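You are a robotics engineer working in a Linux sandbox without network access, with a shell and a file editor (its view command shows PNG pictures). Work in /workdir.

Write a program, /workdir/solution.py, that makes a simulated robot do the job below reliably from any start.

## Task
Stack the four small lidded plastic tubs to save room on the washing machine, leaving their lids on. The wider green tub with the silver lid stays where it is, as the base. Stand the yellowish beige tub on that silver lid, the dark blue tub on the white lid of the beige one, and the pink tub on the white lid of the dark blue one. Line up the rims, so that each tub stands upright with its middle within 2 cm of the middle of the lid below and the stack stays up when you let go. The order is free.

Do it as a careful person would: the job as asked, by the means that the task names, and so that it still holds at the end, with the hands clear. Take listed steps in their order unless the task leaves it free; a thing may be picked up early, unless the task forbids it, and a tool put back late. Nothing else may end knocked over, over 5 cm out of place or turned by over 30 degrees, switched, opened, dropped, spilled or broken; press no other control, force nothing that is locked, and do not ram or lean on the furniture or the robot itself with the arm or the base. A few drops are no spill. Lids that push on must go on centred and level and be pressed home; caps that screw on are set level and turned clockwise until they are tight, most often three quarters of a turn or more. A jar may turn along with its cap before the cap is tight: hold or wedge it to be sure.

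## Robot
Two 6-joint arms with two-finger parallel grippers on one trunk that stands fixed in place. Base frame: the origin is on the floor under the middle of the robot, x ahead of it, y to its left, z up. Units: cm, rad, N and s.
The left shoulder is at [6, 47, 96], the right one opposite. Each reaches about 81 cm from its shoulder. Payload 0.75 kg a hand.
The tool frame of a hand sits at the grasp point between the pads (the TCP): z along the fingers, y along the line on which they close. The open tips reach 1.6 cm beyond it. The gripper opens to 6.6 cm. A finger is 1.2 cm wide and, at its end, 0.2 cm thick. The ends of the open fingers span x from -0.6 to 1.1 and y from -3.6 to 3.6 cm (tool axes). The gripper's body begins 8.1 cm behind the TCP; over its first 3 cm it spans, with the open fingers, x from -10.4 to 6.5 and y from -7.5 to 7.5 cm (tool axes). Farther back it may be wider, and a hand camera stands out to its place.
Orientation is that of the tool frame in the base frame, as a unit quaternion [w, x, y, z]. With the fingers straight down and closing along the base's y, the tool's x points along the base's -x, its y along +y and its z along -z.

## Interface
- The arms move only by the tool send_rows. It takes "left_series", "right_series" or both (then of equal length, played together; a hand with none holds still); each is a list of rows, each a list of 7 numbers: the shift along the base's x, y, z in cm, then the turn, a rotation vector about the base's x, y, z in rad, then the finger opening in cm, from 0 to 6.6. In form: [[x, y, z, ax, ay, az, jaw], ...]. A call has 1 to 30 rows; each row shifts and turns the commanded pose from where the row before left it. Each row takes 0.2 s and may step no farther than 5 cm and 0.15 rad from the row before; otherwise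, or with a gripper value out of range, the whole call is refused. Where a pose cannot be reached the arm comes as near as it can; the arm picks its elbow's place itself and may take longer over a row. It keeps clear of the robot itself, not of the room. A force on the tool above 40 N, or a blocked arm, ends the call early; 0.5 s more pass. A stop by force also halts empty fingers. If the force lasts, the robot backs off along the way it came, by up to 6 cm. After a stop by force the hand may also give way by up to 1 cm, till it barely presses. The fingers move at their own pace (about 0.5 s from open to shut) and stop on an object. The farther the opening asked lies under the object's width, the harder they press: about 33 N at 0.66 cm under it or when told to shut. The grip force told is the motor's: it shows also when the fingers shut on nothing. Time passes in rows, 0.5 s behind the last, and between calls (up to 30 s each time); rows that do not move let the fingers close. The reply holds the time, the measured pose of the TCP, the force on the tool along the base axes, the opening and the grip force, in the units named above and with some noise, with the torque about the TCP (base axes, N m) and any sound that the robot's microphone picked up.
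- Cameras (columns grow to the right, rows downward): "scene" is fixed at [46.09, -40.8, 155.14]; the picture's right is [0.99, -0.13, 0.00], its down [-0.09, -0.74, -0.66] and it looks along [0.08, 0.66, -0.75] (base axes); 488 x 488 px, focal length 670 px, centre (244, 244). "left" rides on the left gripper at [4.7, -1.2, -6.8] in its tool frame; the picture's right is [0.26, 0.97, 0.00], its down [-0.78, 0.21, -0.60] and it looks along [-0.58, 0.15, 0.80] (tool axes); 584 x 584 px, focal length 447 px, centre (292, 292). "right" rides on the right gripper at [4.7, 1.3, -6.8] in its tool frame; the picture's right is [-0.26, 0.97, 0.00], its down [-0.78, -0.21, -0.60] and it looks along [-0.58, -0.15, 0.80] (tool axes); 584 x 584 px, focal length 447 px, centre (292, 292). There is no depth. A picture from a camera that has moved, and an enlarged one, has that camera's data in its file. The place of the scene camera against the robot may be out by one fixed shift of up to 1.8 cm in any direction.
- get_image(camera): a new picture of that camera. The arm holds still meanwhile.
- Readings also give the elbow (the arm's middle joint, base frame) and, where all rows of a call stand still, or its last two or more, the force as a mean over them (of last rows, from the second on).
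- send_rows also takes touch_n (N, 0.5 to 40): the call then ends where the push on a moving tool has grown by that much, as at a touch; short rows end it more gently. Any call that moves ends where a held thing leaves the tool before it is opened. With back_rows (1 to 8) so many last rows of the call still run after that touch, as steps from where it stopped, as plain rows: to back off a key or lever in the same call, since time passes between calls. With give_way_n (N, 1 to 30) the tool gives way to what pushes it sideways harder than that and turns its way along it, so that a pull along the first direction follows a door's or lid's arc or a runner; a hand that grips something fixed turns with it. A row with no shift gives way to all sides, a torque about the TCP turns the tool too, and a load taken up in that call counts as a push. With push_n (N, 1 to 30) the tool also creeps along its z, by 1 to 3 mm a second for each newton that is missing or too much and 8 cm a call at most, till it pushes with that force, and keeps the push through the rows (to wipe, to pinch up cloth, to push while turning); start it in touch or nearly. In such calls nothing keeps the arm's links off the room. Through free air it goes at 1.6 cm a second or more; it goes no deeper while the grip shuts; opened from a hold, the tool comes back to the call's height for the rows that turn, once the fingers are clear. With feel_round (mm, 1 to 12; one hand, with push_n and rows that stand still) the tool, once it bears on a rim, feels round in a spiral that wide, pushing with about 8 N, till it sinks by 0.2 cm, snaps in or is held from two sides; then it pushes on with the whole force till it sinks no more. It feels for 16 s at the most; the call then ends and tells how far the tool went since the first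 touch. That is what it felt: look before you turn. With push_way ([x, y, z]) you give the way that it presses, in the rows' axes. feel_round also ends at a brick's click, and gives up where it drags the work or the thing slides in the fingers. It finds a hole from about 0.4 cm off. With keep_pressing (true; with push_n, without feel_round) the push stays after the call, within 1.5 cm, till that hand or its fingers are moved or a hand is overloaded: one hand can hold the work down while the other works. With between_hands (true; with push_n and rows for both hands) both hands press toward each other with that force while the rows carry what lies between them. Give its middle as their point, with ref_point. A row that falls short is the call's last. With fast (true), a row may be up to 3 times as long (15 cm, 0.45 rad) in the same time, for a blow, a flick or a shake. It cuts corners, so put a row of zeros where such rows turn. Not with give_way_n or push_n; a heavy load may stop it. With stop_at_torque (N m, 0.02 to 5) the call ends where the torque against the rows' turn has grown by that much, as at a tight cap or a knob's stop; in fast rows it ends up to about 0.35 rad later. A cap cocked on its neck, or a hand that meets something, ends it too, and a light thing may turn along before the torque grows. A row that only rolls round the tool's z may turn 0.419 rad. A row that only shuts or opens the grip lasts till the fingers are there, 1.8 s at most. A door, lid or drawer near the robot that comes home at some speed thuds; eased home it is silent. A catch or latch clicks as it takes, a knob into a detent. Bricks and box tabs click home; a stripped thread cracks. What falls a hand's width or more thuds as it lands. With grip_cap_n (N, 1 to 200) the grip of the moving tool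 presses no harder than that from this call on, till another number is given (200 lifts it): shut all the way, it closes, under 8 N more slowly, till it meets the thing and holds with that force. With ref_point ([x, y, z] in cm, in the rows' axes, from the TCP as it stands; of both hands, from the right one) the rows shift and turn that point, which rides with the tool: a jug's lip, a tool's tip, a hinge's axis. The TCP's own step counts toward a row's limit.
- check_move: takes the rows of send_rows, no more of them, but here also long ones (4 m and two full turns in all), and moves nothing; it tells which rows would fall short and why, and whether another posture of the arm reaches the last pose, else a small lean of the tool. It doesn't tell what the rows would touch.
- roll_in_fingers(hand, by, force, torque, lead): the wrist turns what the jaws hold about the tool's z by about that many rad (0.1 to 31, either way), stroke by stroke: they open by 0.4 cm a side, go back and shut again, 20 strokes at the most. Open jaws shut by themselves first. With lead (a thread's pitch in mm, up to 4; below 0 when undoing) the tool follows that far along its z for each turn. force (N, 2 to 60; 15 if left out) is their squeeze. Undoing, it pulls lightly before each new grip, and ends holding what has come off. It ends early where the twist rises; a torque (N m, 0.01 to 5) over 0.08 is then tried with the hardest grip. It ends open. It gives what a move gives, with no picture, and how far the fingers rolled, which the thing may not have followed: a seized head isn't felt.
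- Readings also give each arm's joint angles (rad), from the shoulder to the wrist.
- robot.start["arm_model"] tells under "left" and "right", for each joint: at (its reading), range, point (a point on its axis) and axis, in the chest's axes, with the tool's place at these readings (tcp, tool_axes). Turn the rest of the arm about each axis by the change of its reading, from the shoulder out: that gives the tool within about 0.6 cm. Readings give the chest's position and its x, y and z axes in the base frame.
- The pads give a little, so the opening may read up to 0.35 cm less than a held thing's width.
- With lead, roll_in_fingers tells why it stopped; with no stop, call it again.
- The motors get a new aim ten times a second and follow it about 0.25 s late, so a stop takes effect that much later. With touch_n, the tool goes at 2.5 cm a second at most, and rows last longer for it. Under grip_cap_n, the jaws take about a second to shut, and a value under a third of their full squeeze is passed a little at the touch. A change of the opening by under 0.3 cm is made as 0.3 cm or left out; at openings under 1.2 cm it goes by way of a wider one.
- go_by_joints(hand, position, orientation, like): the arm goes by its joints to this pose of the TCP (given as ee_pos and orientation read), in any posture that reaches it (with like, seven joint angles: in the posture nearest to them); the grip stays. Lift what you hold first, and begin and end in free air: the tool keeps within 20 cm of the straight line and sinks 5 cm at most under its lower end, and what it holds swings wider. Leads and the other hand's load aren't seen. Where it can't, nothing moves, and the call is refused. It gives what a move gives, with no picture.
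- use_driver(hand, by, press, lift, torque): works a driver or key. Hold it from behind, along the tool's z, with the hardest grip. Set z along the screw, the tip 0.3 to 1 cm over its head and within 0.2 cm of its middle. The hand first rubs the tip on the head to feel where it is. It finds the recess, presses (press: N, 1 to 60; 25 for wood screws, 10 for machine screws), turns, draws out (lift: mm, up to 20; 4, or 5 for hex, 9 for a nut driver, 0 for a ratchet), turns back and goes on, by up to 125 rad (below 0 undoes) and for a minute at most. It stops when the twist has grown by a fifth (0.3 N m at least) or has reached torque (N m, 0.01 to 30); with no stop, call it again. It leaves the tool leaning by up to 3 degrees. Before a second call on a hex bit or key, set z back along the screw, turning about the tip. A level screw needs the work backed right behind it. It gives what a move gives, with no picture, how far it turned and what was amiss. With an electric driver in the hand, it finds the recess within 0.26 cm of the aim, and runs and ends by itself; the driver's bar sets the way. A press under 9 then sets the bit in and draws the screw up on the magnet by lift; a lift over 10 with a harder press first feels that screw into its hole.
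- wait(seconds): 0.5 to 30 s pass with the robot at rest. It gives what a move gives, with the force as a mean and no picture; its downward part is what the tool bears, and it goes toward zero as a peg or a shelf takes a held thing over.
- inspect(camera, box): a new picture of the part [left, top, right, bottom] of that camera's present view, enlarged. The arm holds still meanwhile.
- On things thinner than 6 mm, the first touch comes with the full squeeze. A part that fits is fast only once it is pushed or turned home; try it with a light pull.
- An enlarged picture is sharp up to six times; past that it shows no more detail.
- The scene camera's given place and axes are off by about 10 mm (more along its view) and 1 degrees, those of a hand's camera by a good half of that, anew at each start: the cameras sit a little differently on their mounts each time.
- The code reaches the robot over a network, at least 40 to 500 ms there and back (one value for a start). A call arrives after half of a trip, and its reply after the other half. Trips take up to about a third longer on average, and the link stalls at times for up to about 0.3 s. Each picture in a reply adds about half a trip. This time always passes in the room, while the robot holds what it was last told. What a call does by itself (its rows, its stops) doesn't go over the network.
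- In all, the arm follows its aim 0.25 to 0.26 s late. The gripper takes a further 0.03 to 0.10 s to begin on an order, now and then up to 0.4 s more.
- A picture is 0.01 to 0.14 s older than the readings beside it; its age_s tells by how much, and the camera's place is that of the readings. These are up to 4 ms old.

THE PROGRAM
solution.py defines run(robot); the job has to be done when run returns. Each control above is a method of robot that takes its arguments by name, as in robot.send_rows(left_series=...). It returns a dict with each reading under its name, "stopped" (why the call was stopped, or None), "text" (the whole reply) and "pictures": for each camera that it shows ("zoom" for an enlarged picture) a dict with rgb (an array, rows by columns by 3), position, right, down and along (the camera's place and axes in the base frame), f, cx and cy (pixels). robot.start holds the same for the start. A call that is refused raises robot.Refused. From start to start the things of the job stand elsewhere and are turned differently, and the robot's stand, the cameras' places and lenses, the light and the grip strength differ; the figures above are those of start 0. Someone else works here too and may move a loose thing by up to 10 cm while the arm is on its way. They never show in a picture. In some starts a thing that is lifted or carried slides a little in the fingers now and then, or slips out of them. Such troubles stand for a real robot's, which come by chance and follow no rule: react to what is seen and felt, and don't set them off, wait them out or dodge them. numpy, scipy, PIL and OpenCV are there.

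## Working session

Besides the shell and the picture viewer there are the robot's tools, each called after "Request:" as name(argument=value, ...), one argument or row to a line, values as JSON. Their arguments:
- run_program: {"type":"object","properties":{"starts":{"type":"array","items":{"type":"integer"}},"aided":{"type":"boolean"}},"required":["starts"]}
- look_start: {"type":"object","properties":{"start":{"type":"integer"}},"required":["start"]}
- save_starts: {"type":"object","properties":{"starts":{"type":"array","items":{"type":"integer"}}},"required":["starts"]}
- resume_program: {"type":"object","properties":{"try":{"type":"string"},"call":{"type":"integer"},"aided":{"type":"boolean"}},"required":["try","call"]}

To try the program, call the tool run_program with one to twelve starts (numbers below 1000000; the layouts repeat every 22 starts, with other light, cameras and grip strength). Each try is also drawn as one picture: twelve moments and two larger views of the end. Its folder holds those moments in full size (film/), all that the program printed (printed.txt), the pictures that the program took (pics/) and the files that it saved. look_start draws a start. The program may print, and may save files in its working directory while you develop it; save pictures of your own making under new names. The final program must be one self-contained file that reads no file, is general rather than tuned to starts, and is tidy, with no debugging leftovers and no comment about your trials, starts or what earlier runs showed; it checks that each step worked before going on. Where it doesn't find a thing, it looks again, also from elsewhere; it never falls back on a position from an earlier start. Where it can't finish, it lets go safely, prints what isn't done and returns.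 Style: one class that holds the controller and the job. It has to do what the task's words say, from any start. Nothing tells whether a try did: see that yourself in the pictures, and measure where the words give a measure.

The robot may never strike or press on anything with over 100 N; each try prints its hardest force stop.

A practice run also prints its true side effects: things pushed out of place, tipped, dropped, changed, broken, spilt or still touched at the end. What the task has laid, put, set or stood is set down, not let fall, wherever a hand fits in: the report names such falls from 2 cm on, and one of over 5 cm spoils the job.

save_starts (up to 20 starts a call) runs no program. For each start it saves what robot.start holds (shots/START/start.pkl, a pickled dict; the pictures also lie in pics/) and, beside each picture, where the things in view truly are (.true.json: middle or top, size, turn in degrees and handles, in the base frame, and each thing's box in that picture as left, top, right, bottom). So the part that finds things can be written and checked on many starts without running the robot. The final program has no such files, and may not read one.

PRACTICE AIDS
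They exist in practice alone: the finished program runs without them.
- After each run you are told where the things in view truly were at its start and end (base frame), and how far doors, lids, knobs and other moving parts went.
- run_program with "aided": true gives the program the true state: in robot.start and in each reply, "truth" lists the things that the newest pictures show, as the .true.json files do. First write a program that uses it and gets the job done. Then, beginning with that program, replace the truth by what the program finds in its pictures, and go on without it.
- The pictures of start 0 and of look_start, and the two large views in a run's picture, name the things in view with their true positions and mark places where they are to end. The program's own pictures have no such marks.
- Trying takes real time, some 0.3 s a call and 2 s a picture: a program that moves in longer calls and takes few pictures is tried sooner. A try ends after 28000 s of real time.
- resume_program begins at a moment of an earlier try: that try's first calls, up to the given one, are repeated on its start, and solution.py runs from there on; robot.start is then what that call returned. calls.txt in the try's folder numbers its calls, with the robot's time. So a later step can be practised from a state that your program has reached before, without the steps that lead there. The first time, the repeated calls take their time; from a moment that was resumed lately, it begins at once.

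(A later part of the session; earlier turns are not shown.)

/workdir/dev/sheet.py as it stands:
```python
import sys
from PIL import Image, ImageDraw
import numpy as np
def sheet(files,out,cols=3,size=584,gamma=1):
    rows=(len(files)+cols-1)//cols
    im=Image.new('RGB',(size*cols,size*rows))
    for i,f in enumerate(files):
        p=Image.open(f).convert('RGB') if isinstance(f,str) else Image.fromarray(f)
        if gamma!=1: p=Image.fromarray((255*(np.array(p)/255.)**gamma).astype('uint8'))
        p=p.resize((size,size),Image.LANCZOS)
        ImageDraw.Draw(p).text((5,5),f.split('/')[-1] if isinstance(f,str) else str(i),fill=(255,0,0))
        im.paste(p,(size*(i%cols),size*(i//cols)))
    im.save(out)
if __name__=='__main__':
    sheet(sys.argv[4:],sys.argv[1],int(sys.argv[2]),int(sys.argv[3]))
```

```bash
cd /workdir/dev; sed -n 800,1200p main.py
```

```text
        self.send(arm, rows)
        arm.command, went, arm.going = commands[-1], arm.going, going
        if free and aim[ELBOW] > STRETCHED_ELBOW:
            if np.linalg.norm(self.tool(arm).position - self.tool(arm, aim).position) > 2.0:
                arm.command = None
                raise Setback(f"the {arm.side} arm is held up on its way")
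            surprise = (self.angles(arm) - aim) * (aim != start) * (PLAY > 0)
            play = np.clip(arm.play - 0.25 * going * surprise * (going != went), 0.4 * PLAY, 2 * PLAY)
            arm.sag, arm.play = arm.sag + 0.7 * surprise + going * (play - arm.play), play

    def send(self, arm, rows):
        for first in range(0, len(rows), 30):
            reply = self.call("send_rows", grip_cap_n=SQUEEZE, **{arm.side + "_series": rows[first:first + 30]})
            if reply["stopped"] or "out of reach" in reply["text"]:
                arm.command = None
                raise Setback(f"the {arm.side} arm's move is cut short: {reply['stopped'] or 'out of reach'}")

    def set_jaw(self, arm, opening):
        arm.jaw = opening
        self.send(arm, [[0, 0, 0, 0, 0, 0, opening]] * 3)

    def lookout(self, arm, target, distance=30.0, swing=0.0):
        """A place high up between the shoulder and a target, swung by so much toward the other arm."""
        span = np.linalg.norm((target - arm.shoulder)[:2])
        way = turn(UP * swing * -np.sign(arm.shoulder[1])) @ outward(arm, target)
        ground = arm.shoulder * (1, 1, 0) + way * np.clip(span - distance, 26, 76 - distance)
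        return ground + UP * (self.table().position[2] + 24)

    def peer(self, arm, swing):
        """Look from a lookout, with the fingers straight down, at where this arm passes on its way to the tubs."""
        spot, target = self.lookout(arm, self.middle(), 35, swing) + 2 * UP, self.lookout(arm, self.middle(), 18, -0.1)
        angles = self.solve(arm, self.angles(arm), TCP, spot, upward(0.0), 12)
        pose, wanted = arm_pose(arm, angles), target - spot
        ahead = -pose.axes[:, 0]
        angles[ROLL] += np.arctan2(np.cross(ahead, wanted)[2], ahead[:2] @ wanted[:2]) * pose.gain[5, ROLL]
        self.follow(arm, [angles], 3.0)
        return self.look(arm)

    def park(self, arm, target=None):
        """Take a hand to the lookout from which it watches this target, or the middle of the work."""
        spot = self.lookout(arm, self.middle() if target is None else target)
        if np.linalg.norm(self.tool(arm).position - spot) > 3:
            self.move(arm, [spot], upward(0.4), pace=2.5)
            self.take_command(arm)

    # ------------------------------------------------------------ planning

    def slack(self, arm, positions, tilt):
        """By how much the farthest of these places of the TCP lies within reach."""
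        span = np.linalg.norm((positions - arm.shoulder)[..., :2], axis=-1) - arm.hand * np.sin(tilt)
        return arm.reach - np.hypot(span, positions[..., 2] - arm.shoulder[2] + arm.hand * np.cos(tilt)).max()

    def clearance(self, points, ignore):
        """How near these points come to the other things."""
        cells = np.round(points - self.room.corner).astype(int).reshape(-1, 3)
        least = self.room.distance[tuple(np.clip(cells, 0, np.array(self.room.distance.shape) - 1).T)].min()
        for name in set(self.tubs) - {ignore}:
            offset = points - self.foot(name)
            beside = np.linalg.norm(offset[..., :2], axis=-1) - TUBS[name].radius
            least = min(least, np.maximum(beside, offset[..., 2] - TUBS[name].height).min())
        return least

    def swept(self, arm, waypoints, tilt):
        """The points that the gripper passes through as its TCP follows the waypoints."""
        positions = along_path(waypoints, 2.5)
        ahead = outward(arm, positions)[:, None]
        x, y, z = self.gripper.T[..., None]
        return (positions[:, None] + ahead * (z * np.sin(tilt) - x * np.cos(tilt)) + np.cross(UP, ahead) * y
                - UP * (x * np.sin(tilt) + z * np.cos(tilt)))

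    def way_in(self, arm, grip):
        """Waypoints from the lookout down to a grip."""
        behind = grip + STAND_OFF * (SLOPE * UP - outward(arm, grip))
        return [self.lookout(arm, self.middle()), behind + HOVER * UP, behind, grip]

    def carrying_height(self, name, start, goal):
        """The least height at which a tub's foot passes clear of everything from above start to above goal."""
        ring = TUBS[name].radius * np.array([[np.cos(a), np.sin(a), 0] for a in np.arange(0, 6.2, 0.52)])
        for height in max(start[2], goal[2] + HOVER) + np.arange(0, 24, 1.5):
            line = along_path([np.append(start[:2], height), np.append(goal[:2], height)], 1.5)
            if self.clearance(line[:, None] + ring, name) > 2.0 and height > start[2] + 2.0:
                break
        return height

    def plan_leg(self, name, goal, base):
        """The least risky arm and tilt to take a tub's foot to goal, which is on base or on the table."""
        best, start, lift = Record(risk=np.inf), self.foot(name), TUBS[name].grip * UP
        task = dict(name=name, goal=goal, base=base, leeway=1 if base else 2)
        height = self.carrying_height(name, start, goal)
        over = [np.append(foot[:2], height) + lift for foot in (start, goal)]
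        for arm in self.arms.values():
            waypoints = np.array([*self.way_in(arm, start + lift), *over, *self.way_in(arm, goal + lift)[::-1]])
            for tilt in TILTS:
                taking, carrying = self.slack(arm, start + lift, tilt), self.slack(arm, waypoints, tilt)
                risk = (1 + ((tilt - 0.7) / 0.45) ** 4 + 0.5 * max(3.8 - taking, 0) + 0.2 * max(3.8 - carrying, 0)
                        + 2 * max(0.5 - carrying, 0))
                if carrying > -0.8 and risk < best.risk:
                    risk += 1.5 * max(1.8 - self.clearance(self.swept(arm, waypoints, tilt), name), 0) ** 2
                    if risk < best.risk:
                        best = Record(risk=risk, arm=arm, tilt=tilt, **task)
        return best

    def stopovers(self, name):
        """Free places on the table to stand a tub for a while."""
        spots = [np.append(spot, self.table().position[2]) for spot in self.spots]
        return [spot for spot in spots if np.linalg.norm(spot - self.foot(name)) > 3.0
                and self.clearance(spot + np.outer([1, 4], UP), name) > 6.0]

    def route_risk(self, stops, pairs, limit):
        """The risk of standing tubs at stopovers and then stacking these pairs, counted no farther than limit.

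        The later pairs count only so much, as they can have stopovers of their own."""
        steps = [(name, place, None) for name, place in stops] + [(name, None, base) for base, name in pairs]
        tubs, risk = dict(self.tubs), len(steps) + 0.5 * len(stops)
        for count, (name, place, base) in enumerate(steps):
            if risk >= limit:
                break
            goal = self.top(base) if base else place
            risk += min(self.plan_leg(name, goal, base).risk, 3.5 if count > len(stops) else np.inf) - 1
            self.tubs[name] = copy(self.tubs[name])
            self.tubs[name].position = self.tubs[name].position + goal - self.foot(name)
        self.tubs = tubs
        return risk

    def plan(self, name, base):
        """The next leg: this tub's way onto its base, or a tub's way to a stopover if that makes it much safer.

        This tub may also stop over in the place of another that has been stood aside."""
        if base is None:
            legs = [self.plan_leg(name, place, None) for place in self.stopovers(name)]
            return min(legs, key=lambda leg: leg.risk, default=Record(risk=np.inf))
        best, pairs = self.plan_leg(name, self.top(base), base), STACK[STACK.index((base, name)):]
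        bonus = 0.3 + 0.5 * self.detours[name]
        if best.risk - bonus > 2.5:
            least = self.route_risk([], pairs, np.inf) - bonus
            stops = [(tub, place) for _, tub in pairs if self.uppermost(tub) == tub for place in self.stopovers(tub)]
            relays = [[(tub, place), (name, self.foot(tub))] for tub, place in stops
                      if tub != name and not self.tubs[tub].support]
            for route in [[stop] for stop in stops] + relays:
                risk = self.route_risk(route, pairs, least)
                if risk < least:
                    best, least = self.plan_leg(*route[0], None), risk
        return best

    # ------------------------------------------------------------ the job

    def survey(self):
        """Look over the top from several places, farther about while a tub is missing, and map the other things."""
        views = []
        for swings in ((-0.15, -0.5, 0.25), (-0.8, 0.55)):
            for arm in self.arms.values():
                tool = self.tool(arm)
                self.move(arm, [tool.position + UP * max(WASHER_HEIGHT + 25 - tool.position[2], 0)], UP @ tool.axes)
                views += [self.peer(arm, swing) for swing in swings]
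                self.park(arm)
                views.append(self.look(arm))
            missing = self.lost | set(TUBS).difference(*(view.seen for view in views))
            if not missing:
                self.map_room(views)
                return
        raise Setback(f"cannot find the {' and the '.join(sorted(missing))} tub")

    def offset(self, name, base):
        """How far a tub stands from the middle of the lid of base; endless if it does not stand on it."""
        on_base = not self.lost & {name, base} and self.tubs[name].support == base
        return np.linalg.norm((self.foot(name) - self.foot(base))[:2]) if on_base else np.inf

    def uppermost(self, name):
        above = [other for other, tub in self.tubs.items() if tub.support == name]
        return self.uppermost(above[0]) if above else name

    def next_transfer(self):
        """The tub to take next and its base (None to clear it out of the way), or None when all is stacked."""
        for base, name in STACK:
            if self.offset(name, base) > LINED_UP:
                for blocker in (self.uppermost(name), self.uppermost(base)):
                    if blocker not in (name, base):
                        return blocker, None
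                return name, base
        return None

    def pick(self, leg):
        """Bring the open fingers round the tub from behind and above, steered by the hand camera, and shut them."""
        arm, name, up, lift = leg.arm, leg.name, upward(leg.tilt), TUBS[leg.name].grip * UP
        planned = {other: self.foot(other) for other in self.tubs}

        def aim(back):
            for other, foot in planned.items():
                if other in self.lost or np.linalg.norm(self.foot(other) - foot) > 1.5:
                    raise Setback(f"the {other} tub is not where it was")
            return self.foot(name) + lift + back * (SLOPE * UP - unit(np.cross(self.tool(arm).axes[:, 1], UP)))

        self.move(arm, [self.way_in(arm, planned[name] + lift)[1]], up)
        self.look_with_both()
        for back, sideways, along in ((STAND_OFF, 0.4, 1.0), (3.0, 0.12, 0.6), (0.0, 0.2, 0.4)):
            for _ in range(3):
                self.move(arm, [aim(back)], up, pace=0.7)
                self.loosen(name, [0.15, 0.15, 0, 0, 0, 0])
                seen = self.sees(arm, name)
                miss = aim(back) - self.tool(arm).position
                if seen and abs(miss @ self.tool(arm).axes[:, 1]) < sideways and np.linalg.norm(miss) < along:
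                    break
            if not seen or np.linalg.norm(miss) > 2 * along:
                raise Setback(f"the fingers do not get round the {name} tub")
        arm.origin = Record(name=name, arm=arm, goal=self.foot(name), base=self.tubs[name].support, leeway=3)
        self.set_jaw(arm, 0.0)
        self.hold(arm, name)

    def feel_hold(self, arm):
        """Feel that the tub is still in the fingers, where it may have crept a little."""
        if self.width(arm) < HOLDING:
            raise Setback(f"the {arm.held} tub is not in the fingers")
        self.loosen(arm.held, [0.1, 0.1, 0.1, 0.015, 0.015, 0])

    def check_hold(self, arm):
        self.feel_hold(arm)
        if not self.sees(arm, arm.held):
            raise Setback(f"the {arm.held} tub is not seen in the fingers")
        foot, axis = self.hold_on(arm)
        if np.linalg.norm(foot + axis * TUBS[arm.held].grip) > MOST_SLIDE:
            raise Setback(f"the {arm.held} tub has slid in the fingers")

    def bring(self, arm, waypoints, pace):
        """Take the held tub's foot along the waypoints, upright."""
        foot, axis = self.hold_on(arm)
        self.move(arm, waypoints, axis, foot, pace)

    def lift(self, leg):
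        """Raise the gripped tub straight up, and see that it comes along."""
        self.check_hold(leg.arm)
        start = self.foot(leg.name)
        for height, pace in ((start[2] + 2, 0.7), (self.carrying_height(leg.name, start, leg.goal), 1.2)):
            self.bring(leg.arm, [np.append(start[:2], height)], pace)
            self.check_hold(leg.arm)

    def landing(self, leg):
        """Where the held tub is to stand, how it and the joints go for each cm that it sinks onto that place, and
        by how much it has to lean to get there."""
        arm, goal = leg.arm, self.top(leg.base) if leg.base else leg.goal
        foot, axis = self.hold_on(arm)
        frame = attach(self.tool(arm, self.solve(arm, self.angles(arm), foot, goal + HOVER * UP, axis, 12)), foot)
        lean = np.linalg.norm((frame.axes @ axis)[:2])
        if lean > 0.13 * leg.leeway:
            raise Setback(f"the place for the {leg.name} tub is out of reach")
        way = frame.gain[:3, self.part[arm.side + " joints"]] @ sinking(1, 1)
        return Record(goal=goal, way=way / -way[2], step=sinking(1, 1) / -way[2], lean=lean)

    def carry(self, leg):
        """Take the held tub across and down to just over its place."""
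        landing, start = self.landing(leg), self.foot(leg.name)
        hover = landing.goal - HOVER * landing.way
        height = self.carrying_height(leg.name, start, landing.goal)
        waypoints = [np.append(start[:2], height)] * bool(height > start[2] + 0.8) + [np.append(hover[:2], height)]
        self.bring(leg.arm, waypoints + [hover] * bool(height > hover[2] + 1.0), 1.6)

    def set_down(self, leg):
        """Line the held tub up under the other hand's camera, lower it till it is seen or felt to stand, let go."""
        arm, name, stalls, base_seen = leg.arm, leg.name, 0, not leg.base
        for attempt in range(16):
            self.feel_hold(arm)
            sighted = self.look_with_both()
            seen, base_seen = name in sighted, base_seen or leg.base in sighted
            if leg is not arm.origin and (not seen or leg.base in self.lost):
                raise Setback(f"the {name} tub or its place is lost from sight")
            landing, tolerance = self.landing(leg), leg.leeway * (1 + attempt / 5)
            height = self.foot(name)[2] - landing.goal[2]
            miss = np.linalg.norm(self.foot(name) + height * landing.way - landing.goal)
            lean = np.linalg.norm(self.pose(name).axes[:2, 2]) - landing.lean
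            standing = height < 0.7 if stalls else base_seen and height < 0.15
            if miss > 3.0:
                self.carry(leg)
            elif seen and (miss > min(0.35 * tolerance, 1.2) or lean > 0.05 * tolerance):
                self.bring(arm, [landing.goal - HOVER * landing.way], 1.0)
                stalls = 0
            elif (seen and standing) or (stalls > 1 and leg is arm.origin):
                return self.let_go(arm)
            elif stalls > 2 or height < -1.5:
                break
            else:
                depth = max(height - 1.0 if height > 1.8 else height + 0.3, 0.8) if seen else 1.0
                level = self.tool(arm).position[2]
                self.follow(arm, [self.angles(arm) + depth * landing.step], 0.3, free=False)
                stalls = stalls + 1 if level - self.tool(arm).position[2] < 0.45 * depth else 0
        raise Setback(f"the {name} tub does not get down onto its place")

    def let_go(self, arm):
        """Open the fingers and draw them back. The tub stands where it was held, or below if it has slipped out."""
        name, foot, slipped = arm.held, self.foot(arm.held), self.width(arm) < HOLDING
        self.set_jaw(arm, OPEN)
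        arm.held = None
        self.stand(name, foot, 3.0 if slipped else 0.5)
        self.back_out(arm)

    def back_out(self, arm):
        """Draw the open fingers up and back from what is between them."""
        angles = self.angles(arm)
        away = angles - sinking(0.13, 0.02) + 0.2 * np.eye(6)[WRIST]
        self.follow(arm, in_arches([angles, away]), 0.8, free=False)

    def transfer(self, name, base):
        """Do the next leg of what it takes to get this tub onto its base."""
        leg = self.plan(name, base)
        if leg.risk > 12:
            self.survey()
            raise Setback(f"there is no safe way to take the {name} tub")
        self.park(self.other(leg.arm), leg.goal)
        self.pick(leg)
        self.lift(leg)
        self.carry(leg)
        self.set_down(leg)
        self.detours[name] += (leg.name, leg.base) != (name, base)

    def clear_hands(self):
        """Put back what a hand still holds, and take both hands out of the way, open."""
        for arm in self.arms.values():
            if arm.held and self.width(arm) < HOLDING:
                self.lost.add(arm.held)
                self.let_go(arm)
            elif arm.held:
                if np.linalg.norm(self.foot(arm.held) - arm.origin.goal) > HOVER + 1:
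                    self.carry(arm.origin)
                self.set_down(arm.origin)
            elif self.clearance(self.tool(arm).position[None], None) < 2.5:
                self.set_jaw(arm, OPEN)
                self.back_out(arm)
            self.park(arm)

    def take_stock(self):
        """See all the tubs, with the hands out of the way."""
        if self.room:
            self.clear_hands()
        if not self.room or self.look_with_both() != set(TUBS) or self.lost:
            self.survey()

    def give_up(self):
        """Put down what is still held, and say what is not done."""
        for _ in range(3 if self.room else 0):
            try:
                self.take_stock()
                break
            except (Setback, self.robot.Refused) as setback:
                print(f"Setback: {setback}.")
        for base, name in STACK:
            if self.offset(name, base) > LINED_UP:
                print(f"Not done: the {name} tub does not stand in the middle of the {base} tub's lid.")

    def run(self):
        for _ in range(MOST_ROUNDS):
            try:
                self.take_stock()
                transfer = self.next_transfer()
                if transfer is None:
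                    offsets = (f"{self.offset(name, base):.1f}" for base, name in STACK)
                    print(f"The tubs are stacked, {', '.join(offsets)} cm off the middles of the lids below.")
                    return
                self.transfer(*transfer)
            except (Setback, self.robot.Refused) as setback:
                print(f"Setback: {setback}.")
        self.give_up()


def run(robot):
    TubStacker(robot).run()
```

```bash
cd /workdir; grep -l "left the tool" runs/*/printed.txt runs/*/trace.txt 2>/dev/null | sort | uniq; echo; for d in $(grep -l "left the tool" runs/*/trace.txt); do echo "== $d"; grep -n -B3 -A9 "STOP.*left the tool" $d | grep -E "STOP|move|tilt[0-9]|hold" | cut -c1-220 | head -16; done 2>/dev/null | head -150; ls runs | wc -l
```

```text
runs/010_start0/printed.txt
runs/010_start0/trace.txt
runs/010_start6/printed.txt
runs/010_start6/trace.txt
runs/012_start19/printed.txt
runs/012_start19/trace.txt
runs/012_start5/printed.txt
runs/012_start5/trace.txt
runs/013_start38/printed.txt
runs/013_start38/trace.txt
runs/015_start33/printed.txt
runs/015_start33/trace.txt
runs/017_start2210/printed.txt
runs/019_start524287/printed.txt
runs/020_start524287/printed.txt
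runs/020_start524287/trace.txt
runs/026_start3024/printed.txt
runs/026_start3024/trace.txt

== runs/010_start0/trace.txt
168-[139] move left t 185.1 [61.7, 17.1, 86.6] err(rad,lat,z) [0.06, -0.16, 0.42] lean [-0.0, -0.0] q [0.5, 0.59, 1.59, 0.01, -0.14, -0.01] F [19.6, -8.2, -7.4] w 5.85
169-[140] look left blue[61.6, 17.0, 87.1] e[-0.3, 1.4, -0.3] tilt2; green[64.2, 4.2, 84.4] e[-0.1, 1.3, -0.6] | gr(0.99 0.96 0.55 d0.46 a0.6) bl(0.89 0.72 0.84 d0.09 a1.3)
170-[140]     hold [0.05, 0.1, -0.16] tilt 60.1 side 0.2 lean [-0.5, -0.9] w 5.85
171:[141] STOP stopped in row 6 (left hand): the held thing left the tool; the commanded pose is now the measured one | ['t: 187.6']
172-[141] move left t 187.6 [64.1, 4.9, 99.5] err(rad,lat,z) [-7.64, 9.41, -5.37] lean [-1.3, 0.1] q [0.5, 0.47, 1.54, 0.02, 0.0, -0.0] F [5.7, -2.6, 1.5] w 2.85
175-[143] move left t 193.4 [40.0, 22.0, 108.5] err(rad,lat,z) [0.49, 0.35, 1.48] lean [-2.4, 0.4] q [0.65, -0.06, 1.56, -0.0, 1.15, 0.08] F [3.2, -0.9, -7.0] w 6.57
179-[146] move left t 199.2 [57.9, 18.6, 94.4] err(rad,lat,z) [-0.36, 0.19, 0.61] lean [-0.2, 0.5] q [0.5, 0.37, 1.77, -0.01, -0.09, 0.04] F [-13.2, 7.4, 2.2] w 6.57
477-[351] move left t 493.3 [64.5, 4.5, 100.0] err(rad,lat,z) [-1.35, -0.17, -1.25] lean [-0.2, 0.9] q [0.64, 0.87, 0.47, -0.0, 0.9, 0.08] F [-26.3, 20.0, -10.1] w 5.81
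478-[352] look left blue[63.2, 5.2, 99.1] e[0.1, 1.1, -0.3] tilt3 | bl(0.94 0.92 0.62 d0.47 a2.7)
479-[352]     hold [1.58, 0.07, 0.74] tilt 46.3 side -0.5 lean [-2.0, 2.0] w 5.81
480:[353] STOP stopped in row 12 (left hand): the held thing left the tool; the commanded pose is now the measured one | ['t: 497.0', 'stops so far: 2, the hardest at 40 N']
481-[353] move left t 497.0 [63.6, 5.1, 99.5] err(rad,lat,z) [-0.9, -0.11, 0.07] lean [-0.7, 1.0] q [0.64, 0.9, 0.39, -0.0, 0.98, 0.08] F [4.9, -2.6, -0.2] w 2.85
484-[356] move left t 503.3 [40.1, 21.9, 108.6] err(rad,lat,z) [7.16, 0.14, 3.77] lean [-8.4, 6.3] q [0.65, 0.09, 1.35, -0.01, 1.08, 0.13] F [11.0, -8.7, 3.9] w 6.61
486-[357] move left t 505.5 [40.1, 21.9, 108.6] err(rad,lat,z) [7.36, 0.1, 3.7] lean [-8.4, 6.4] q [0.66, 0.09, 1.34, -0.01, 1.08, 0.14] F [16.7, -11.0, 7.8] w 6.61
488-[358] move left t 507.7 [40.1, 21.9, 108.6] err(rad,lat,z) [7.36, 0.07, 3.7] lean [-8.4, 6.5] q [0.66, 0.09, 1.34, -0.01, 1.08, 0.15] F [15.9, -11.8, 7.5] w 6.61
== runs/010_start6/trace.txt
309-[256] move right t 304.6 [64.9, -19.3, 86.9] err(rad,lat,z) [0.1, 0.4, 0.62] lean [0.3, -1.8] q [0.43, 0.63, 1.37, -0.02, 0.32, 0.02] F [-0.5, 0.7, -11.4] w 5.83
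310-[257] look right beige[64.8, -18.9, 87.5] e[0.3, 1.1, -0.1] tilt3 | be(0.87 0.91 0.70 d0.12 a1.0)
311-[257]     hold [-0.06, 0.03, -0.15] tilt 48.6 side 0.5 lean [0.9, -1.6] w 5.83
312:[258] STOP stopped in row 6 (right hand): the held thing left the tool; the commanded pose is now the measured one | ['t: 307.1']
313-[258] move right t 307.1 [65.6, -6.1, 93.3] err(rad,lat,z) [-6.28, -11.4, 0.02] lean [-0.4, 0.4] q [0.43, 0.55, 1.3, -0.02, 0.47, -0.04] F [11.5, 4.7, 2.4] w 3.16
316-[260] move right t 313.3 [41.1, -22.8, 108.9] err(rad,lat,z) [0.06, -0.49, 1.49] lean [-1.2, -0.9] q [0.57, -0.06, 1.56, 0.0, 1.25, -0.08] F [11.9, 6.9, 3.3] w 6.54
320-[263] move right t 320.1 [64.4, -20.1, 95.4] err(rad,lat,z) [-0.03, 0.24, 0.69] lean [-0.9, -0.4] q [0.42, 0.51, 1.49, 0.01, 0.18, -0.08] F [-16.5, -6.0, 0.8] w 6.54
528-[409]     hold [0.01, -0.1, 0.02] tilt 44.6 side 0.1 lean [-1.9, 1.0] w 5.86
529:[410] STOP stopped in row 10 (left hand): the held thing left the tool; the commanded pose is now the measured one | ['t: 513.5']
530-[410] move left t 513.5 [63.8, 7.2, 86.8] err(rad,lat,z) [0.71, 0.02, 2.6] lean [-1.7, 1.3] q [0.59, 0.87, 0.85, 0.0, 0.61, 0.2] F [-17.3, 11.2, -5.3] w 3.78
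533-[413] move left t 522.5 [40.5, 16.6, 108.8] err(rad,lat,z) [0.14, -0.14, 2.51] lean [-1.8, 1.6] q [0.74, 0.08, 1.34, -0.01, 1.28, 0.35] F [13.3, -10.4, 7.3] w 6.57
537-[416] move left t 525.2 [40.7, 16.3, 111.2] err(rad,lat,z) [0.1, -0.12, 1.81] lean [-0.6, 1.1] q [0.74, 0.08, 1.29, 0.0, 1.32, 0.35] F [-1.2, 1.3, -11.0] w 6.57
663-[523]     hold [-0.05, 0.37, 0.0] tilt 59.0 side -0.7 lean [0.1, -0.1] w 5.83
664:[524] STOP stopped in row 7 (left hand): the held thing left the tool; the commanded pose is now the measured one | ['t: 699.6']
665-[524] move left t 699.6 [66.7, 6.5, 86.8] err(rad,lat,z) [0.64, 0.36, 2.28] lean [-2.8, -1.5] q [0.57, 0.9, 0.92, 0.01, 0.26, 0.11] F [1.1, -1.1, 0.9] w 2.42
668-[527] move left t 709.6 [40.5, 16.6, 108.9] err(rad,lat,z) [0.73, 0.72, 0.8] lean [-1.3, -1.5] q [0.73, 0.11, 1.35, -0.0, 1.29, 0.27] F [-0.2, 1.5, -10.0] w 6.54
== runs/012_start19/trace.txt
162-[130]     hold [0.08, 0.02, -0.03] tilt 58.5 side 0.6 lean [-0.8, 0.1] w 5.82
163:[131] STOP stopped in row 6 (left hand): the held thing left the tool; the commanded pose is now the measured one | ['t: 202.9']
164-[131] move left t 202.9 [49.6, -2.1, 86.9] err(rad,lat,z) [0.42, 0.01, 1.59] lean [-1.7, 0.6] q [0.85, 0.64, 1.44, 0.05, 0.02, -0.1] F [0.0, -1.1, -0.6] w 0.0
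168-[135] move left t 213.1 [38.1, 21.5, 108.8] err(rad,lat,z) [0.19, -0.07, -0.09] lean [0.9, 1.4] q [0.67, -0.08, 1.63, 0.0, 1.2, 0.02] F [0.7, -1.6, -8.3] w 6.6
172-[138] move left t 219.1 [45.1, 3.7, 94.7] err(rad,lat,z) [0.05, 0.04, 0.14] lean [1.0, 0.8] q [0.84, 0.37, 1.79, 0.06, -0.04, -0.06] F [-8.9, 10.0, 1.8] w 6.6
== runs/012_start5/trace.txt
118-[99] move left t 164.9 [54.9, 19.7, 86.8] err(rad,lat,z) [-0.03, -0.03, 0.21] lean [-1.2, -1.6] q [0.5, 0.39, 1.87, 0.07, -0.05, -0.13] F [-1.4, 0.6, -13.0] w 5.85
119-[100] look left blue[54.9, 19.6, 87.1] e[-0.1, -0.0, -0.2] tilt2 | bl(0.89 0.88 0.67 d0.18 a1.6) 
120-[100]     hold [-0.1, -0.0, 0.02] tilt 52.8 side -1.0 lean [-1.8, -2.1] w 5.85
121:[101] STOP stopped in row 10 (left hand): the held thing left the tool; the commanded pose is now the measured one | ['t: 168.7']
122-[101] move left t 168.7 [54.9, 19.7, 99.9] err(rad,lat,z) [0.21, 0.13, -4.09] lean [-1.8, -2.2] q [0.5, 0.24, 1.77, 0.01, 0.2, -0.07] F [4.9, -0.9, 3.3] w 1.77
126-[105] move left t 178.2 [33.3, 25.4, 108.8] err(rad,lat,z) [0.38, 0.02, -0.33] lean [0.9, 0.3] q [0.67, -0.27, 1.82, 0.0, 1.2, 0.05] F [4.5, -1.8, -8.1] w 6.6
130-[108] move left t 184.9 [52.3, 19.7, 94.7] err(rad,lat,z) [-0.08, -0.16, 0.46] lean [0.1, 0.6] q [0.52, 0.24, 1.92, 0.05, 0.06, -0.06] F [-12.9, 7.9, 2.0] w 6.6
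== runs/013_start38/trace.txt
248-[239] move left t 459.4 [41.2, 9.4, 86.8] err(rad,lat,z) [0.15, 0.02, 0.65] lean [-0.2, 0.6] q [0.83, 0.28, 2.04, -0.06, -0.11, 0.06] F [-0.9, -0.7, -12.6] w 5.82
250-[240]     hold [0.1, -0.0, -0.23] tilt 51.8 side -0.2 lean [-0.8, 1.1] w 5.82
251:[241] STOP stopped in row 5 (left hand): the held thing left the tool; the commanded pose is now the measured one | ['t: 462.5']
252-[241] move left t 462.5 [41.2, 9.4, 105.3] err(rad,lat,z) [0.31, -0.0, -14.13] lean [-0.1, 2.1] q [0.83, 0.2, 2.0, -0.04, -0.0, 0.07] F [-1.7, 1.5, -0.3] w 1.01
256-[245] move left t 472.2 [29.9, 27.1, 108.8] err(rad,lat,z) [0.03, 0.14, -0.58] lean [-0.7, -1.8] q [0.69, -0.41, 1.94, -0.0, 1.22, -0.12] F [1.7, -2.1, -8.7] w 6.58
260-[248] move left t 478.6 [37.8, 12.9, 94.6] err(rad,lat,z) [-0.02, 0.08, 0.09] lean [0.1, -0.3] q [0.83, 0.04, 2.2, 0.0, -0.02, -0.0] F [-7.9, 8.7, 2.1] w 6.58
== runs/015_start33/trace.txt
106-[96] move left t 164.6 [60.1, 5.8, 86.8] err(rad,lat,z) [-0.07, 0.14, 0.22] lean [-0.4, 0.2] q [0.63, 0.83, 0.97, 0.0, 0.66, 0.02] F [-8.9, 6.1, 0.7] w 5.89
108-[97]     hold [0.08, -0.01, -0.14] tilt 41.0 side -0.3 lean [-0.2, -0.0] w 5.89
109:[98] STOP stopped in row 8 (left hand): the held thing left the tool; the commanded pose is now the measured one | ['t: 167.2']
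110-[98] move left t 167.2 [60.1, 5.8, 87.8] err(rad,lat,z) [0.43, 0.3, 1.2] lean [-1.6, 0.4] q [0.63, 0.81, 0.94, -0.0, 0.69, 0.02] F [3.9, -2.6, 0.9] w 3.69
111-[98] PRINT Setback: the left arm's move is cut short: stopped in row 8 (left hand): the held thing left the tool; the commanded pose is now the measured one.
114-[102] move left t 179.5 [39.1, 15.0, 108.7] err(rad,lat,z) [-0.06, 0.1, 0.19] lean [-0.7, 0.4] q [0.76, 0.08, 1.43, 0.0, 1.26, 0.06] F [13.6, -11.6, 4.1] w 6.6
115-[104] move right t 182.9 [37.7, -24.6, 108.7] err(rad,lat,z) [-0.09, -0.05, -0.11] lean [0.3, 0.0] q [0.62, -0.16, 1.71, 0.0, 1.18, -0.05] F [-11.9, -6.6, -7.8] w 6.6
== runs/020_start524287/trace.txt
35-[36] move right t 67.6 [54.7, -6.2, 87.0] err(rad,lat,z) [0.01, 0.27, 0.56] lean [-0.3, -0.4] q [0.71, 0.7, 1.12, -0.0, 0.75, -0.04] F [2.1, 1.5, -11.2] w 5.85
37-[37]     hold [0.05, -0.07, -0.08] tilt 32.1 side -0.3 lean [-0.3, -0.4] w 5.85
38:[38] STOP stopped in row 5 (right hand): the held thing left the tool; the commanded pose is now the measured one | ['t: 70.0']
39-[38] move right t 70.0 [54.7, -6.2, 93.4] err(rad,lat,z) [0.14, 0.13, 0.6] lean [-0.8, -0.3] q [0.71, 0.65, 0.97, -0.01, 0.93, -0.04] F [2.2, 1.7, 1.2] w 0.0
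40-[38] PRINT Setback: the right arm's move is cut short: stopped in row 5 (right hand): the held thing left the tool; the commanded pose is now the measured one.
41-[39] move left t 72.3 [33.2, 25.5, 109.0] err(rad,lat,z) [-0.16, 0.14, 0.1] lean [-0.4, 0.2] q [0.66, -0.3, 1.83, 0.0, 1.21, 0.01] F [-9.6, 6.9, -7.6] w 6.6
44-[44] move right t 82.9 [36.2, -14.9, 109.0] err(rad,lat,z) [0.17, 0.01, -0.3] lean [0.2, 0.1] q [0.82, 0.02, 1.51, 0.0, 1.2, -0.06] F [12.1, 12.4, 4.2] w 6.6
== runs/026_start3024/trace.txt
42-[42] move right t 83.1 [55.1, -9.8, 87.9] err(rad,lat,z) [0.03, -0.07, 0.21] lean [-0.0, -0.3] q [0.65, 0.63, 1.2, 0.0, 0.76, -0.04] F [-17.8, -14.5, -3.4] w 5.89
43-[43] look right beige[55.2, -9.8, 88.1] e[-0.2, -0.0, 0.1] tilt1 | be(1.00 1.00 0.72 d0.10 a0.8) 
44-[43]     hold [0.01, 0.06, -0.18] tilt 30.4 side 0.1 lean [-0.4, -0.4] w 5.89
45:[44] STOP stopped in row 18 (right hand): the held thing left the tool; the commanded pose is now the measured one | ['t: 88.8']
46-[44] move right t 88.8 [57.1, -7.1, 87.9] err(rad,lat,z) [-0.37, -0.05, 4.7] lean [-0.3, -0.1] q [0.67, 0.73, 0.87, -0.0, 1.0, -0.04] F [-4.8, -2.8, -1.7] w 0.27
47-[44] PRINT Setback: the right arm's move is cut short: stopped in row 18 (right hand): the held thing left the tool; the commanded pose is now the measured one.
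48-[45] move left t 91.2 [34.5, 22.6, 108.9] err(rad,lat,z) [0.13, -0.01, -0.16] lean [0.0, -0.3] q [0.71, -0.18, 1.73, -0.0, 1.22, -0.0] F [11.0, -11.1, 7.8] w 6.59
51-[50] move right t 106.1 [35.8, -17.9, 108.9] err(rad,lat,z) [0.03, -0.11, -0.33] lean [0.1, 0.3] q [0.77, -0.06, 1.61, 0.0, 1.19, -0.08] F [11.9, 11.4, 5.9] w 6.59
52-[52] look left beige e[0.2, -4.5, 2.7] tilt89; blue e[-0.0, -0.0, -0.1]; green e[-0.1, -0.0, -0.1]; pink e[-0.1, 0.0, -0.1] | gr(0.92 0.97 1.00 d0.11 a0.7) be(0.51 0.73 0.58 d8.46 a4.1) bl(0.81 0.99 1.00 d0.19 a0.4) p
116
```

```bash
cd /workdir; ls runs/026_start3024 | head -20; ls runs/026_start3024/pics | head -60 | tr '\n' ' '; cat dev/tail.py; cat dev/show.py
```

```text
calls.txt
film
film.png
log_00.pkl
log_01.pkl
log_02.pkl
log_03.pkl
log_04.pkl
log_05.pkl
log_06.pkl
log_07.pkl
log_08.pkl
log_09.pkl
log_10.pkl
log_11.pkl
log_12.pkl
pics
printed.txt
solution.py
trace.txt
000_left.json 000_left.png 000_right.json 000_right.png 000_scene.json 000_scene.png 005_left.json 005_left.png 007_left.json 007_left.png 010_left.json 010_left.png 014_left.json 014_left.png 019_right.json 019_right.png 022_right.json 022_right.png 024_right.json 024_right.png 029_right.json 029_right.png 035_left.json 035_left.png 036_right.json 036_right.png 038_right.json 038_right.png 041_right.json 041_right.png 043_right.json 043_right.png 045_right.json 045_right.png 048_right.json 048_right.png 050_right.json 050_right.png 052_right.json 052_right.png 055_right.json 055_right.png 068_left.json 068_left.png 069_right.json 069_right.png 072_left.json 072_left.png 073_right.json 073_right.png 075_right.json 075_right.png 076_left.json 076_left.png 079_right.json 079_right.png 080_left.json 080_left.png 084_left.json 084_left.png 

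# ================= development tail =================
import pickle as _pk, traceback as _tb, time as _time
_N={'green':'clay mask','beige':'body butter','blue':'night cream','pink':'sugar scrub'}
class _Rec:
    def __init__(s,robot):
        s._r=robot; s.start=robot.start; s.Refused=robot.Refused; s.log=[('start',{},robot.start)]; s.lines=[]; s.truth={}
        s.note(robot.start)
    def note(s,rep):
        s.fresh={t['name']:t for t in rep.get('truth',[]) or []}; s.truth.update(s.fresh)
    def say(s,*a): s.lines.append('[%d] '%(len(s.log)-1)+' '.join(str(x) for x in a))
    def __getattr__(s,name):
        f=getattr(s._r,name)
        def g(**k):
            try: rep=f(**k)
            except Exception as e:
                s.log.append((name,k,{'refused':str(e)})); s.say('REFUSED',name,e); raise
            s.log.append((name,k,rep)); s.note(rep)
            if 'out of reach' in rep.get('text',''): s.say('SHORT',[l for l in rep['text'].split('\n') if 'out of reach' in l])
            if rep.get('stopped'): s.say('STOP',rep['stopped'],'|',[l for l in rep['text'].split('\n') if not l.startswith(('left_','right_','chest','left j','right j','stopped'))])
            return rep
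        return g
def _r(v,n=2): return np.round(np.asarray(v,float),n).tolist()
_print=print
def print(*a):
    _print(*a)
    if _R: _R[0].say('PRINT',*a)
_R=[]
class _Dbg(TubStacker):
    def study(s,arm,picture):
        camera=arm.side
        s._fits=[]
        v=super().study(arm,picture); out=[]
        for n in v.seen:
            p=s.pose(n); T=s.robot.fresh; a,b=T.get(_N[n]+' jar'),T.get(_N[n]+' lid'); e=''
            if b: e=' e'+str(_r(p.position+p.axes[:,2]*(TUBS[n].height-0.7)-b['centre'],1))+(' tilt%s'%b['tilt'] if b['tilt'] else '')
            out.append(f"{n}{e}" if e and n not in s._moved() else f"{n}{_r(p.position,1)}{e}")
        s.robot.say('look',camera,'; '.join(sorted(out)),'|',' '.join(s._fits),'LOST %s'%sorted(s.lost) if s.lost else '')
        for a in s.arms.values():
            if a.held and a.held in v.seen:
                f,ax=s.hold_on(a); s.robot.say('    hold',_r(f+ax*TUBS[a.held].grip),'tilt',_r(np.degrees(np.arctan2(-ax[0],-ax[2])),1),'side',_r(np.degrees(ax[1]),1),'lean',_r(np.degrees(s.pose(a.held).axes[:2,2]),1),'w',s.readings[a.side+'_width'])
        return v
    def _moved(s): return [a.held for a in s.arms.values()]+[n for n in TUBS if any(f.startswith(n[:2]+'*') for f in s._fits)]
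    def take_fit(s,view,name,fit,limit):
        m=s.compare_tub(view,name,fit)[0]
        ok=super().take_fit(view,name,fit,limit)
        s._fits.append('%s%s(%.2f %.2f %.2f d%.2f a%.1f)'%('' if ok else 'REJ:',name[:2]+('*' if limit<25 else ''),fit.score,fit.edges,fit.seen,np.linalg.norm(m[:3]),np.degrees(np.linalg.norm(m[3:]))))
        return ok
    def measure_mount(s,view):
        ok=super().measure_mount(view); s.robot.say('mount',view.arm.side,ok); return ok
    def move(s,arm,waypoints,up,point=TCP,*a,**k):
        try: super().move(arm,waypoints,up,point,*a,**k)
        finally:
            f=attach(s.tool(arm),point); d=f.position-waypoints[-1]; o=outward(arm,f.position)
            s.robot.say('move',arm.side,'t',s.readings['t'],_r(waypoints[-1],1),'err(rad,lat,z)',_r([d@o,d@np.cross(UP,o),d[2]]),'lean',_r(np.degrees((f.axes@up)[:2]),1),'q',_r(s.angles(arm)),'F',s.readings[arm.side+'_force'],'w',s.readings[arm.side+'_width'])
    def follow(s,arm,path,*a,**k):
        import inspect as _i
        try: super().follow(arm,path,*a,**k)
        finally:
            if _i.stack()[1].function!='move':
                f=s.tool(arm); d=f.position-s.tool(arm,path[-1]).position; o=outward(arm,f.position)
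                s.robot.say('joint',arm.side,'t',s.readings['t'],_r(f.position,1),'err',_r([d@o,d@np.cross(UP,o),d[2]]),'q',_r(s.angles(arm)),'F',s.readings[arm.side+'_force'],'w',s.readings[arm.side+'_width'])
    def set_jaw(s,arm,o):
        super().set_jaw(arm,o); s.robot.say('jaw',arm.side,o,s.readings[arm.side+'_width'],s.readings[arm.side+'_gripper_force'],'F',s.readings[arm.side+'_force'])
    def plan(s,name,base):
        t=_time.time(); l=super().plan(name,base)
        if l.risk<99: s.robot.say('PLAN',name,base,':',l.name,'->',l.base,l.arm.side,'tilt',_r(np.degrees(l.tilt),0),'risk',_r(l.risk),'goal',_r(l.goal,1),'cpu',_r(_time.time()-t,1))
        return l
def run(robot):
    r=_Rec(robot); _R.append(r); job=_Dbg(r)
    try: job.run()
    except Exception: r.say(_tb.format_exc()); print(_tb.format_exc()[-600:])
    finally:
        for a in job.arms.values(): r.say('lag',a.side,_r(np.degrees([a.sag,a.play])),'joints',_r(np.degrees(job.state[job.part[a.side+' joints']]),1))
        open('trace.txt','w').write('\n'.join(r.lines)+'\n'); [_pk.dump(r.log[i:i+40],open('log_%02d.pkl'%(i//40),'wb')) for i in range(0,len(r.log),40)]
    return job
"""show.py run call:name ... : draw expected (green) and fitted (red) outlines"""
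from score import *
from sheet import sheet
M=module(); ims=[]
for arg in ' '.join(sys.argv[1:]).split(' / '):
    path,*rest=arg.split(); want=[(int(a.split(':')[0]),a.split(':')[1]) for a in rest]
    def hook(s,view,name,i,L):
        if (i,name[:2]) in want:
            foot,axis=s.in_camera(view,name); fit=M.fit_tub(view,name,foot,axis,(1.5,2.7) if s.tubs[name].holder else (2.5,1.0)); rgb=L[i][2]['pictures'][view.arm.side]['rgb']
            sh,sc=M.colour_search(view,name,foot,axis,(1.5,2.7) if s.tubs[name].holder else (2.5,1.0))
            print(i,name,'score %.2f'%sc,fit and 'edges %.2f seen %.2f merit %.2f'%(fit.edges,fit.seen,fit.merit))
            mid=M.project(view,foot+axis*3); half=int(min(max(5.5*view.f/foot[2],40),292)); x0,y0=(int(np.clip(v-half,0,584-2*half)) for v in mid)
            K=400/(2*half); crop=lambda a: cv2.resize(a[y0:y0+2*half,x0:x0+2*half],(400,400),interpolation=cv2.INTER_CUBIC)
            cm=np.dstack([M.colour_map(view,name)*200]*2+[np.maximum(M.colour_map(view,name)*200,(1-view.free)*120)]).astype(np.uint8)
            for t in (crop(rgb),crop(cm)):
                for pose,col in (((foot,axis),(0,255,0)),((sh,axis),(255,0,255)),((fit.middle-fit.axis*M.TUBS[name].height/2,fit.axis) if fit else None,(255,0,0))):
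                    if pose is not None:
                        for p in M.project(view,M.tub_outline(name,*pose)[0]): cv2.circle(t,tuple(int(v) for v in (p+.5-(x0,y0))*K),1,col,-1)
                cv2.putText(t,'%d %s'%(i,name),(30,20),0,.6,(255,255,0),2); ims.append(t)
    feed(M,'../runs/'+path,max(c for c,_ in want)+1,hook)
sheet(ims,'/workdir/dev/a.png',4,400)
```

```bash
cd /workdir; cp dev/main.py solution.py; for d in 010_start0 010_start6 012_start19 012_start5 013_start38 015_start33 020_start524287 026_start3024; do echo "== $d"; awk '/STOP.*left the tool/{c=14} c>0{print; c--}' runs/$d/trace.txt | grep -E "STOP|move.*w [0-5]\.|look" | cut -c1-200 | awk '/STOP/{n=0} n<4{print} {n++}'; done; cat runs/017_start2210/printed.txt | head -20
```

```text
== 010_start0
[141] STOP stopped in row 6 (left hand): the held thing left the tool; the commanded pose is now the measured one | ['t: 187.6']
[141] move left t 187.6 [64.1, 4.9, 99.5] err(rad,lat,z) [-7.64, 9.41, -5.37] lean [-1.3, 0.1] q [0.5, 0.47, 1.54, 0.02, 0.0, -0.0] F [5.7, -2.6, 1.5] w 2.85
[144] look left beige[64.3, 4.6, 90.0] e[-0.1, 1.2, -0.5]; blue[62.3, 16.2, 84.5] e[-0.3, 1.3, -0.5]; green[64.2, 4.2, 84.4] e[-0.1, 1.3, -0.6]; pink[52.3, -0.9, 84.6] e[-0.1, 1.0, -0.4] | gr(0.90 0.9
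[145] look right blue[62.2, 16.2, 84.5] e[-0.4, 1.3, -0.5]; green[64.2, 4.2, 84.4] e[-0.1, 1.3, -0.6]; pink[52.3, -0.9, 84.6] e[-0.1, 1.0, -0.4] | gr(0.92 0.90 1.00 d0.10 a1.4) REJ:be(0.82 0.73 1.00 d
[353] STOP stopped in row 12 (left hand): the held thing left the tool; the commanded pose is now the measured one | ['t: 497.0', 'stops so far: 2, the hardest at 40 N']
[353] move left t 497.0 [63.6, 5.1, 99.5] err(rad,lat,z) [-0.9, -0.11, 0.07] lean [-0.7, 1.0] q [0.64, 0.9, 0.39, -0.0, 0.98, 0.08] F [4.9, -2.6, -0.2] w 2.85
== 010_start6
[258] STOP stopped in row 6 (right hand): the held thing left the tool; the commanded pose is now the measured one | ['t: 307.1']
[258] move right t 307.1 [65.6, -6.1, 93.3] err(rad,lat,z) [-6.28, -11.4, 0.02] lean [-0.4, 0.4] q [0.43, 0.55, 1.3, -0.02, 0.47, -0.04] F [11.5, 4.7, 2.4] w 3.16
[261] look left blue[63.7, 7.1, 84.8] e[0.2, 1.2, -0.2]; green[65.8, -5.8, 84.8] e[0.4, 1.1, -0.2]; pink[53.9, -11.0, 84.9] e[0.5, 1.0, -0.2] | gr(0.96 0.95 0.70 d0.12 a0.5) bl(0.90 0.99 1.00 d0.07 a0
[262] look right beige[68.9, -18.0, 84.9] e[0.5, 1.1, -0.1]; blue[63.7, 7.1, 84.8] e[0.2, 1.2, -0.2]; green[65.8, -5.8, 84.9] e[0.4, 1.1, -0.1]; pink[53.9, -11.0, 84.9] e[0.5, 1.0, -0.1] | gr(0.92 0.9
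[410] STOP stopped in row 10 (left hand): the held thing left the tool; the commanded pose is now the measured one | ['t: 513.5']
[410] move left t 513.5 [63.8, 7.2, 86.8] err(rad,lat,z) [0.71, 0.02, 2.6] lean [-1.7, 1.3] q [0.59, 0.87, 0.85, 0.0, 0.61, 0.2] F [-17.3, 11.2, -5.3] w 3.78
[414] look left green[65.8, -5.7, 84.7] e[0.1, 1.1, -0.3]; pink[53.9, -10.9, 84.7] e[0.4, 1.1, -0.3] | gr(0.95 1.00 0.65 d0.48 a1.9) REJ:be(0.85 0.76 0.67 d5.92 a0.8) REJ:be*(0.82 0.81 0.67 d8.36 a0.6
[415] look right blue[66.6, 5.8, 84.7] e[0.1, 1.1, -0.3]; green[65.8, -5.7, 84.7] e[0.1, 1.1, -0.3]; pink[53.9, -10.9, 84.7] e[0.4, 1.1, -0.3] | gr(0.90 0.88 1.00 d1.49 a2.6) bl*(0.88 0.97 1.00 d1.89 
[524] STOP stopped in row 7 (left hand): the held thing left the tool; the commanded pose is now the measured one | ['t: 699.6']
[524] move left t 699.6 [66.7, 6.5, 86.8] err(rad,lat,z) [0.64, 0.36, 2.28] lean [-2.8, -1.5] q [0.57, 0.9, 0.92, 0.01, 0.26, 0.11] F [1.1, -1.1, 0.9] w 2.42
[528] look left green[65.9, -5.7, 84.9] e[0.1, 1.1, -0.1]; pink[53.9, -10.9, 84.9] e[0.4, 1.1, -0.1] | gr(0.95 0.97 0.65 d0.07 a1.6) REJ:be(0.81 0.83 0.69 d5.68 a1.8) REJ:be*(0.81 0.83 0.69 d8.11 a1.9
[529] look right blue[66.6, 7.0, 84.9] e[0.2, 1.2, -0.1]; green[65.9, -5.7, 84.9] e[0.1, 1.1, -0.1]; pink[53.9, -10.9, 84.9] e[0.4, 1.1, -0.1] | gr(0.91 0.95 1.00 d0.70 a2.0) REJ:be(0.79 0.68 1.00 d2.
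== 012_start19
[131] STOP stopped in row 6 (left hand): the held thing left the tool; the commanded pose is now the measured one | ['t: 202.9']
[131] move left t 202.9 [49.6, -2.1, 86.9] err(rad,lat,z) [0.42, 0.01, 1.59] lean [-1.7, 0.6] q [0.85, 0.64, 1.44, 0.05, 0.02, -0.1] F [0.0, -1.1, -0.6] w 0.0
[136] look left beige e[0.0, -0.1, -0.2]; blue e[-0.0, -0.2, -0.1]; green e[0.0, -0.2, -0.2]; pink e[-0.0, -0.2, -0.2] | gr(0.90 0.92 1.00 d0.16 a1.2) be(0.90 0.86 1.00 d0.05 a0.4) bl(0.95 0.99 1.00 d
[137] look right beige e[0.0, -0.1, -0.2]; blue e[-0.0, -0.2, -0.1]; green e[0.0, -0.2, -0.2]; pink e[-0.0, -0.1, -0.2] | gr(0.93 0.91 1.00 d0.11 a1.2) be(0.89 0.96 1.00 d0.13 a0.8) bl(0.95 0.90 1.00 
== 012_start5
[101] STOP stopped in row 10 (left hand): the held thing left the tool; the commanded pose is now the measured one | ['t: 168.7']
[101] move left t 168.7 [54.9, 19.7, 99.9] err(rad,lat,z) [0.21, 0.13, -4.09] lean [-1.8, -2.2] q [0.5, 0.24, 1.77, 0.01, 0.2, -0.07] F [4.9, -0.9, 3.3] w 1.77
[106] look left beige e[-0.3, 0.0, -0.1]; blue e[-0.3, 0.0, -0.1]; green e[-0.2, -0.0, -0.2]; pink e[-0.3, -0.1, -0.1] | gr(0.87 0.99 0.88 d0.23 a1.1) be(0.89 0.89 1.00 d0.19 a0.6) bl(0.86 0.96 1.00 d
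[107] look right beige e[-0.3, 0.0, -0.1]; blue e[-0.3, -0.0, -0.2]; green e[-0.2, -0.0, -0.2]; pink e[-0.3, -0.1, -0.1] | gr(0.93 0.91 1.00 d0.27 a1.2) be(0.88 0.99 1.00 d0.25 a0.6) bl(0.75 0.90 0.95
== 013_start38
[241] STOP stopped in row 5 (left hand): the held thing left the tool; the commanded pose is now the measured one | ['t: 462.5']
[241] move left t 462.5 [41.2, 9.4, 105.3] err(rad,lat,z) [0.31, -0.0, -14.13] lean [-0.1, 2.1] q [0.83, 0.2, 2.0, -0.04, -0.0, 0.07] F [-1.7, 1.5, -0.3] w 1.01
[246] look left beige e[0.0, -0.1, -0.2]; blue e[-0.0, -0.1, -0.2]; green e[0.0, -0.1, -0.2]; pink e[-0.0, -0.1, -0.2] | gr(0.92 0.97 1.00 d0.14 a0.8) be(0.57 0.89 1.00 d0.07 a1.2) bl(0.46 1.00 1.00 d
[247] look right beige e[0.0, -0.1, -0.2]; blue e[-0.0, -0.1, -0.2]; green e[0.0, -0.1, -0.2]; pink e[-0.0, -0.1, -0.2] | gr(0.93 0.97 1.00 d0.39 a1.1) be(0.55 0.95 1.00 d0.09 a0.6) bl(0.92 0.98 1.00 
== 015_start33
[98] STOP stopped in row 8 (left hand): the held thing left the tool; the commanded pose is now the measured one | ['t: 167.2']
[98] move left t 167.2 [60.1, 5.8, 87.8] err(rad,lat,z) [0.43, 0.3, 1.2] lean [-1.6, 0.4] q [0.63, 0.81, 0.94, -0.0, 0.69, 0.02] F [3.9, -2.6, 0.9] w 3.69
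[106] look left beige e[0.0, -0.2, -0.3]; blue e[0.1, -0.2, -0.3]; green e[0.0, -0.2, -0.3]; pink e[-0.0, -0.2, -0.3] | gr(0.93 0.99 1.00 d0.08 a0.9) be(0.92 0.97 1.00 d0.11 a0.3) bl(0.58 0.99 1.00 d2
[107] look right beige e[0.0, -0.2, -0.3]; blue e[0.1, -0.2, -0.3]; green e[0.0, -0.2, -0.3]; pink e[-0.0, -0.2, -0.3] | gr(0.93 0.86 1.00 d0.16 a0.7) be(0.81 1.00 1.00 d0.24 a0.4) bl(0.81 0.99 1.00 d
== 020_start524287
[38] STOP stopped in row 5 (right hand): the held thing left the tool; the commanded pose is now the measured one | ['t: 70.0']
[38] move right t 70.0 [54.7, -6.2, 93.4] err(rad,lat,z) [0.14, 0.13, 0.6] lean [-0.8, -0.3] q [0.71, 0.65, 0.97, -0.01, 0.93, -0.04] F [2.2, 1.7, 1.2] w 0.0
[46] look left beige e[-0.4, -0.0, -0.0]; blue e[-0.3, 0.1, -0.0]; green e[-0.3, 0.1, -0.0]; pink e[-0.3, 0.1, -0.0] | gr(0.93 0.95 1.00 d0.06 a0.7) be(0.93 0.98 0.52 d2.02 a0.4) bl(0.85 0.99 1.00 d0.
[47] look right beige e[-0.3, -0.0, -0.0]; blue e[-0.3, 0.1, -0.0]; green e[-0.3, 0.1, -0.1]; pink e[-0.3, 0.1, -0.0] | gr(0.93 0.96 1.00 d0.24 a0.7) be(0.88 0.98 1.00 d0.16 a0.8) bl(0.84 0.92 1.00 d0
== 026_start3024
[44] STOP stopped in row 18 (right hand): the held thing left the tool; the commanded pose is now the measured one | ['t: 88.8']
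[44] move right t 88.8 [57.1, -7.1, 87.9] err(rad,lat,z) [-0.37, -0.05, 4.7] lean [-0.3, -0.1] q [0.67, 0.73, 0.87, -0.0, 1.0, -0.04] F [-4.8, -2.8, -1.7] w 0.27
[52] look left beige e[0.2, -4.5, 2.7] tilt89; blue e[-0.0, -0.0, -0.1]; green e[-0.1, -0.0, -0.1]; pink e[-0.1, 0.0, -0.1] | gr(0.92 0.97 1.00 d0.11 a0.7) be(0.51 0.73 0.58 d8.46 a4.1) bl(0.81 0.99 1
[53] look right blue e[-0.0, -0.0, -0.1]; green e[-0.1, -0.1, -0.1]; pink e[-0.1, -0.0, -0.1] | gr(0.89 0.97 0.87 d0.18 a1.2) REJ:be(0.48 0.65 0.91 d2.90 a5.0) bl(0.83 0.98 1.00 d0.26 a1.0) pi(0.91 0.
Setback: the right arm's move is cut short: stopped in row 6 (right hand): the held thing left the tool; the commanded pose is now the measured one.
Setback: the left arm's move is cut short: stopped in row 6 (left hand): the held thing left the tool; the commanded pose is now the measured one.
The tubs are stacked, 0.2, 0.2, 0.3 cm off the middles of the lids below.
```

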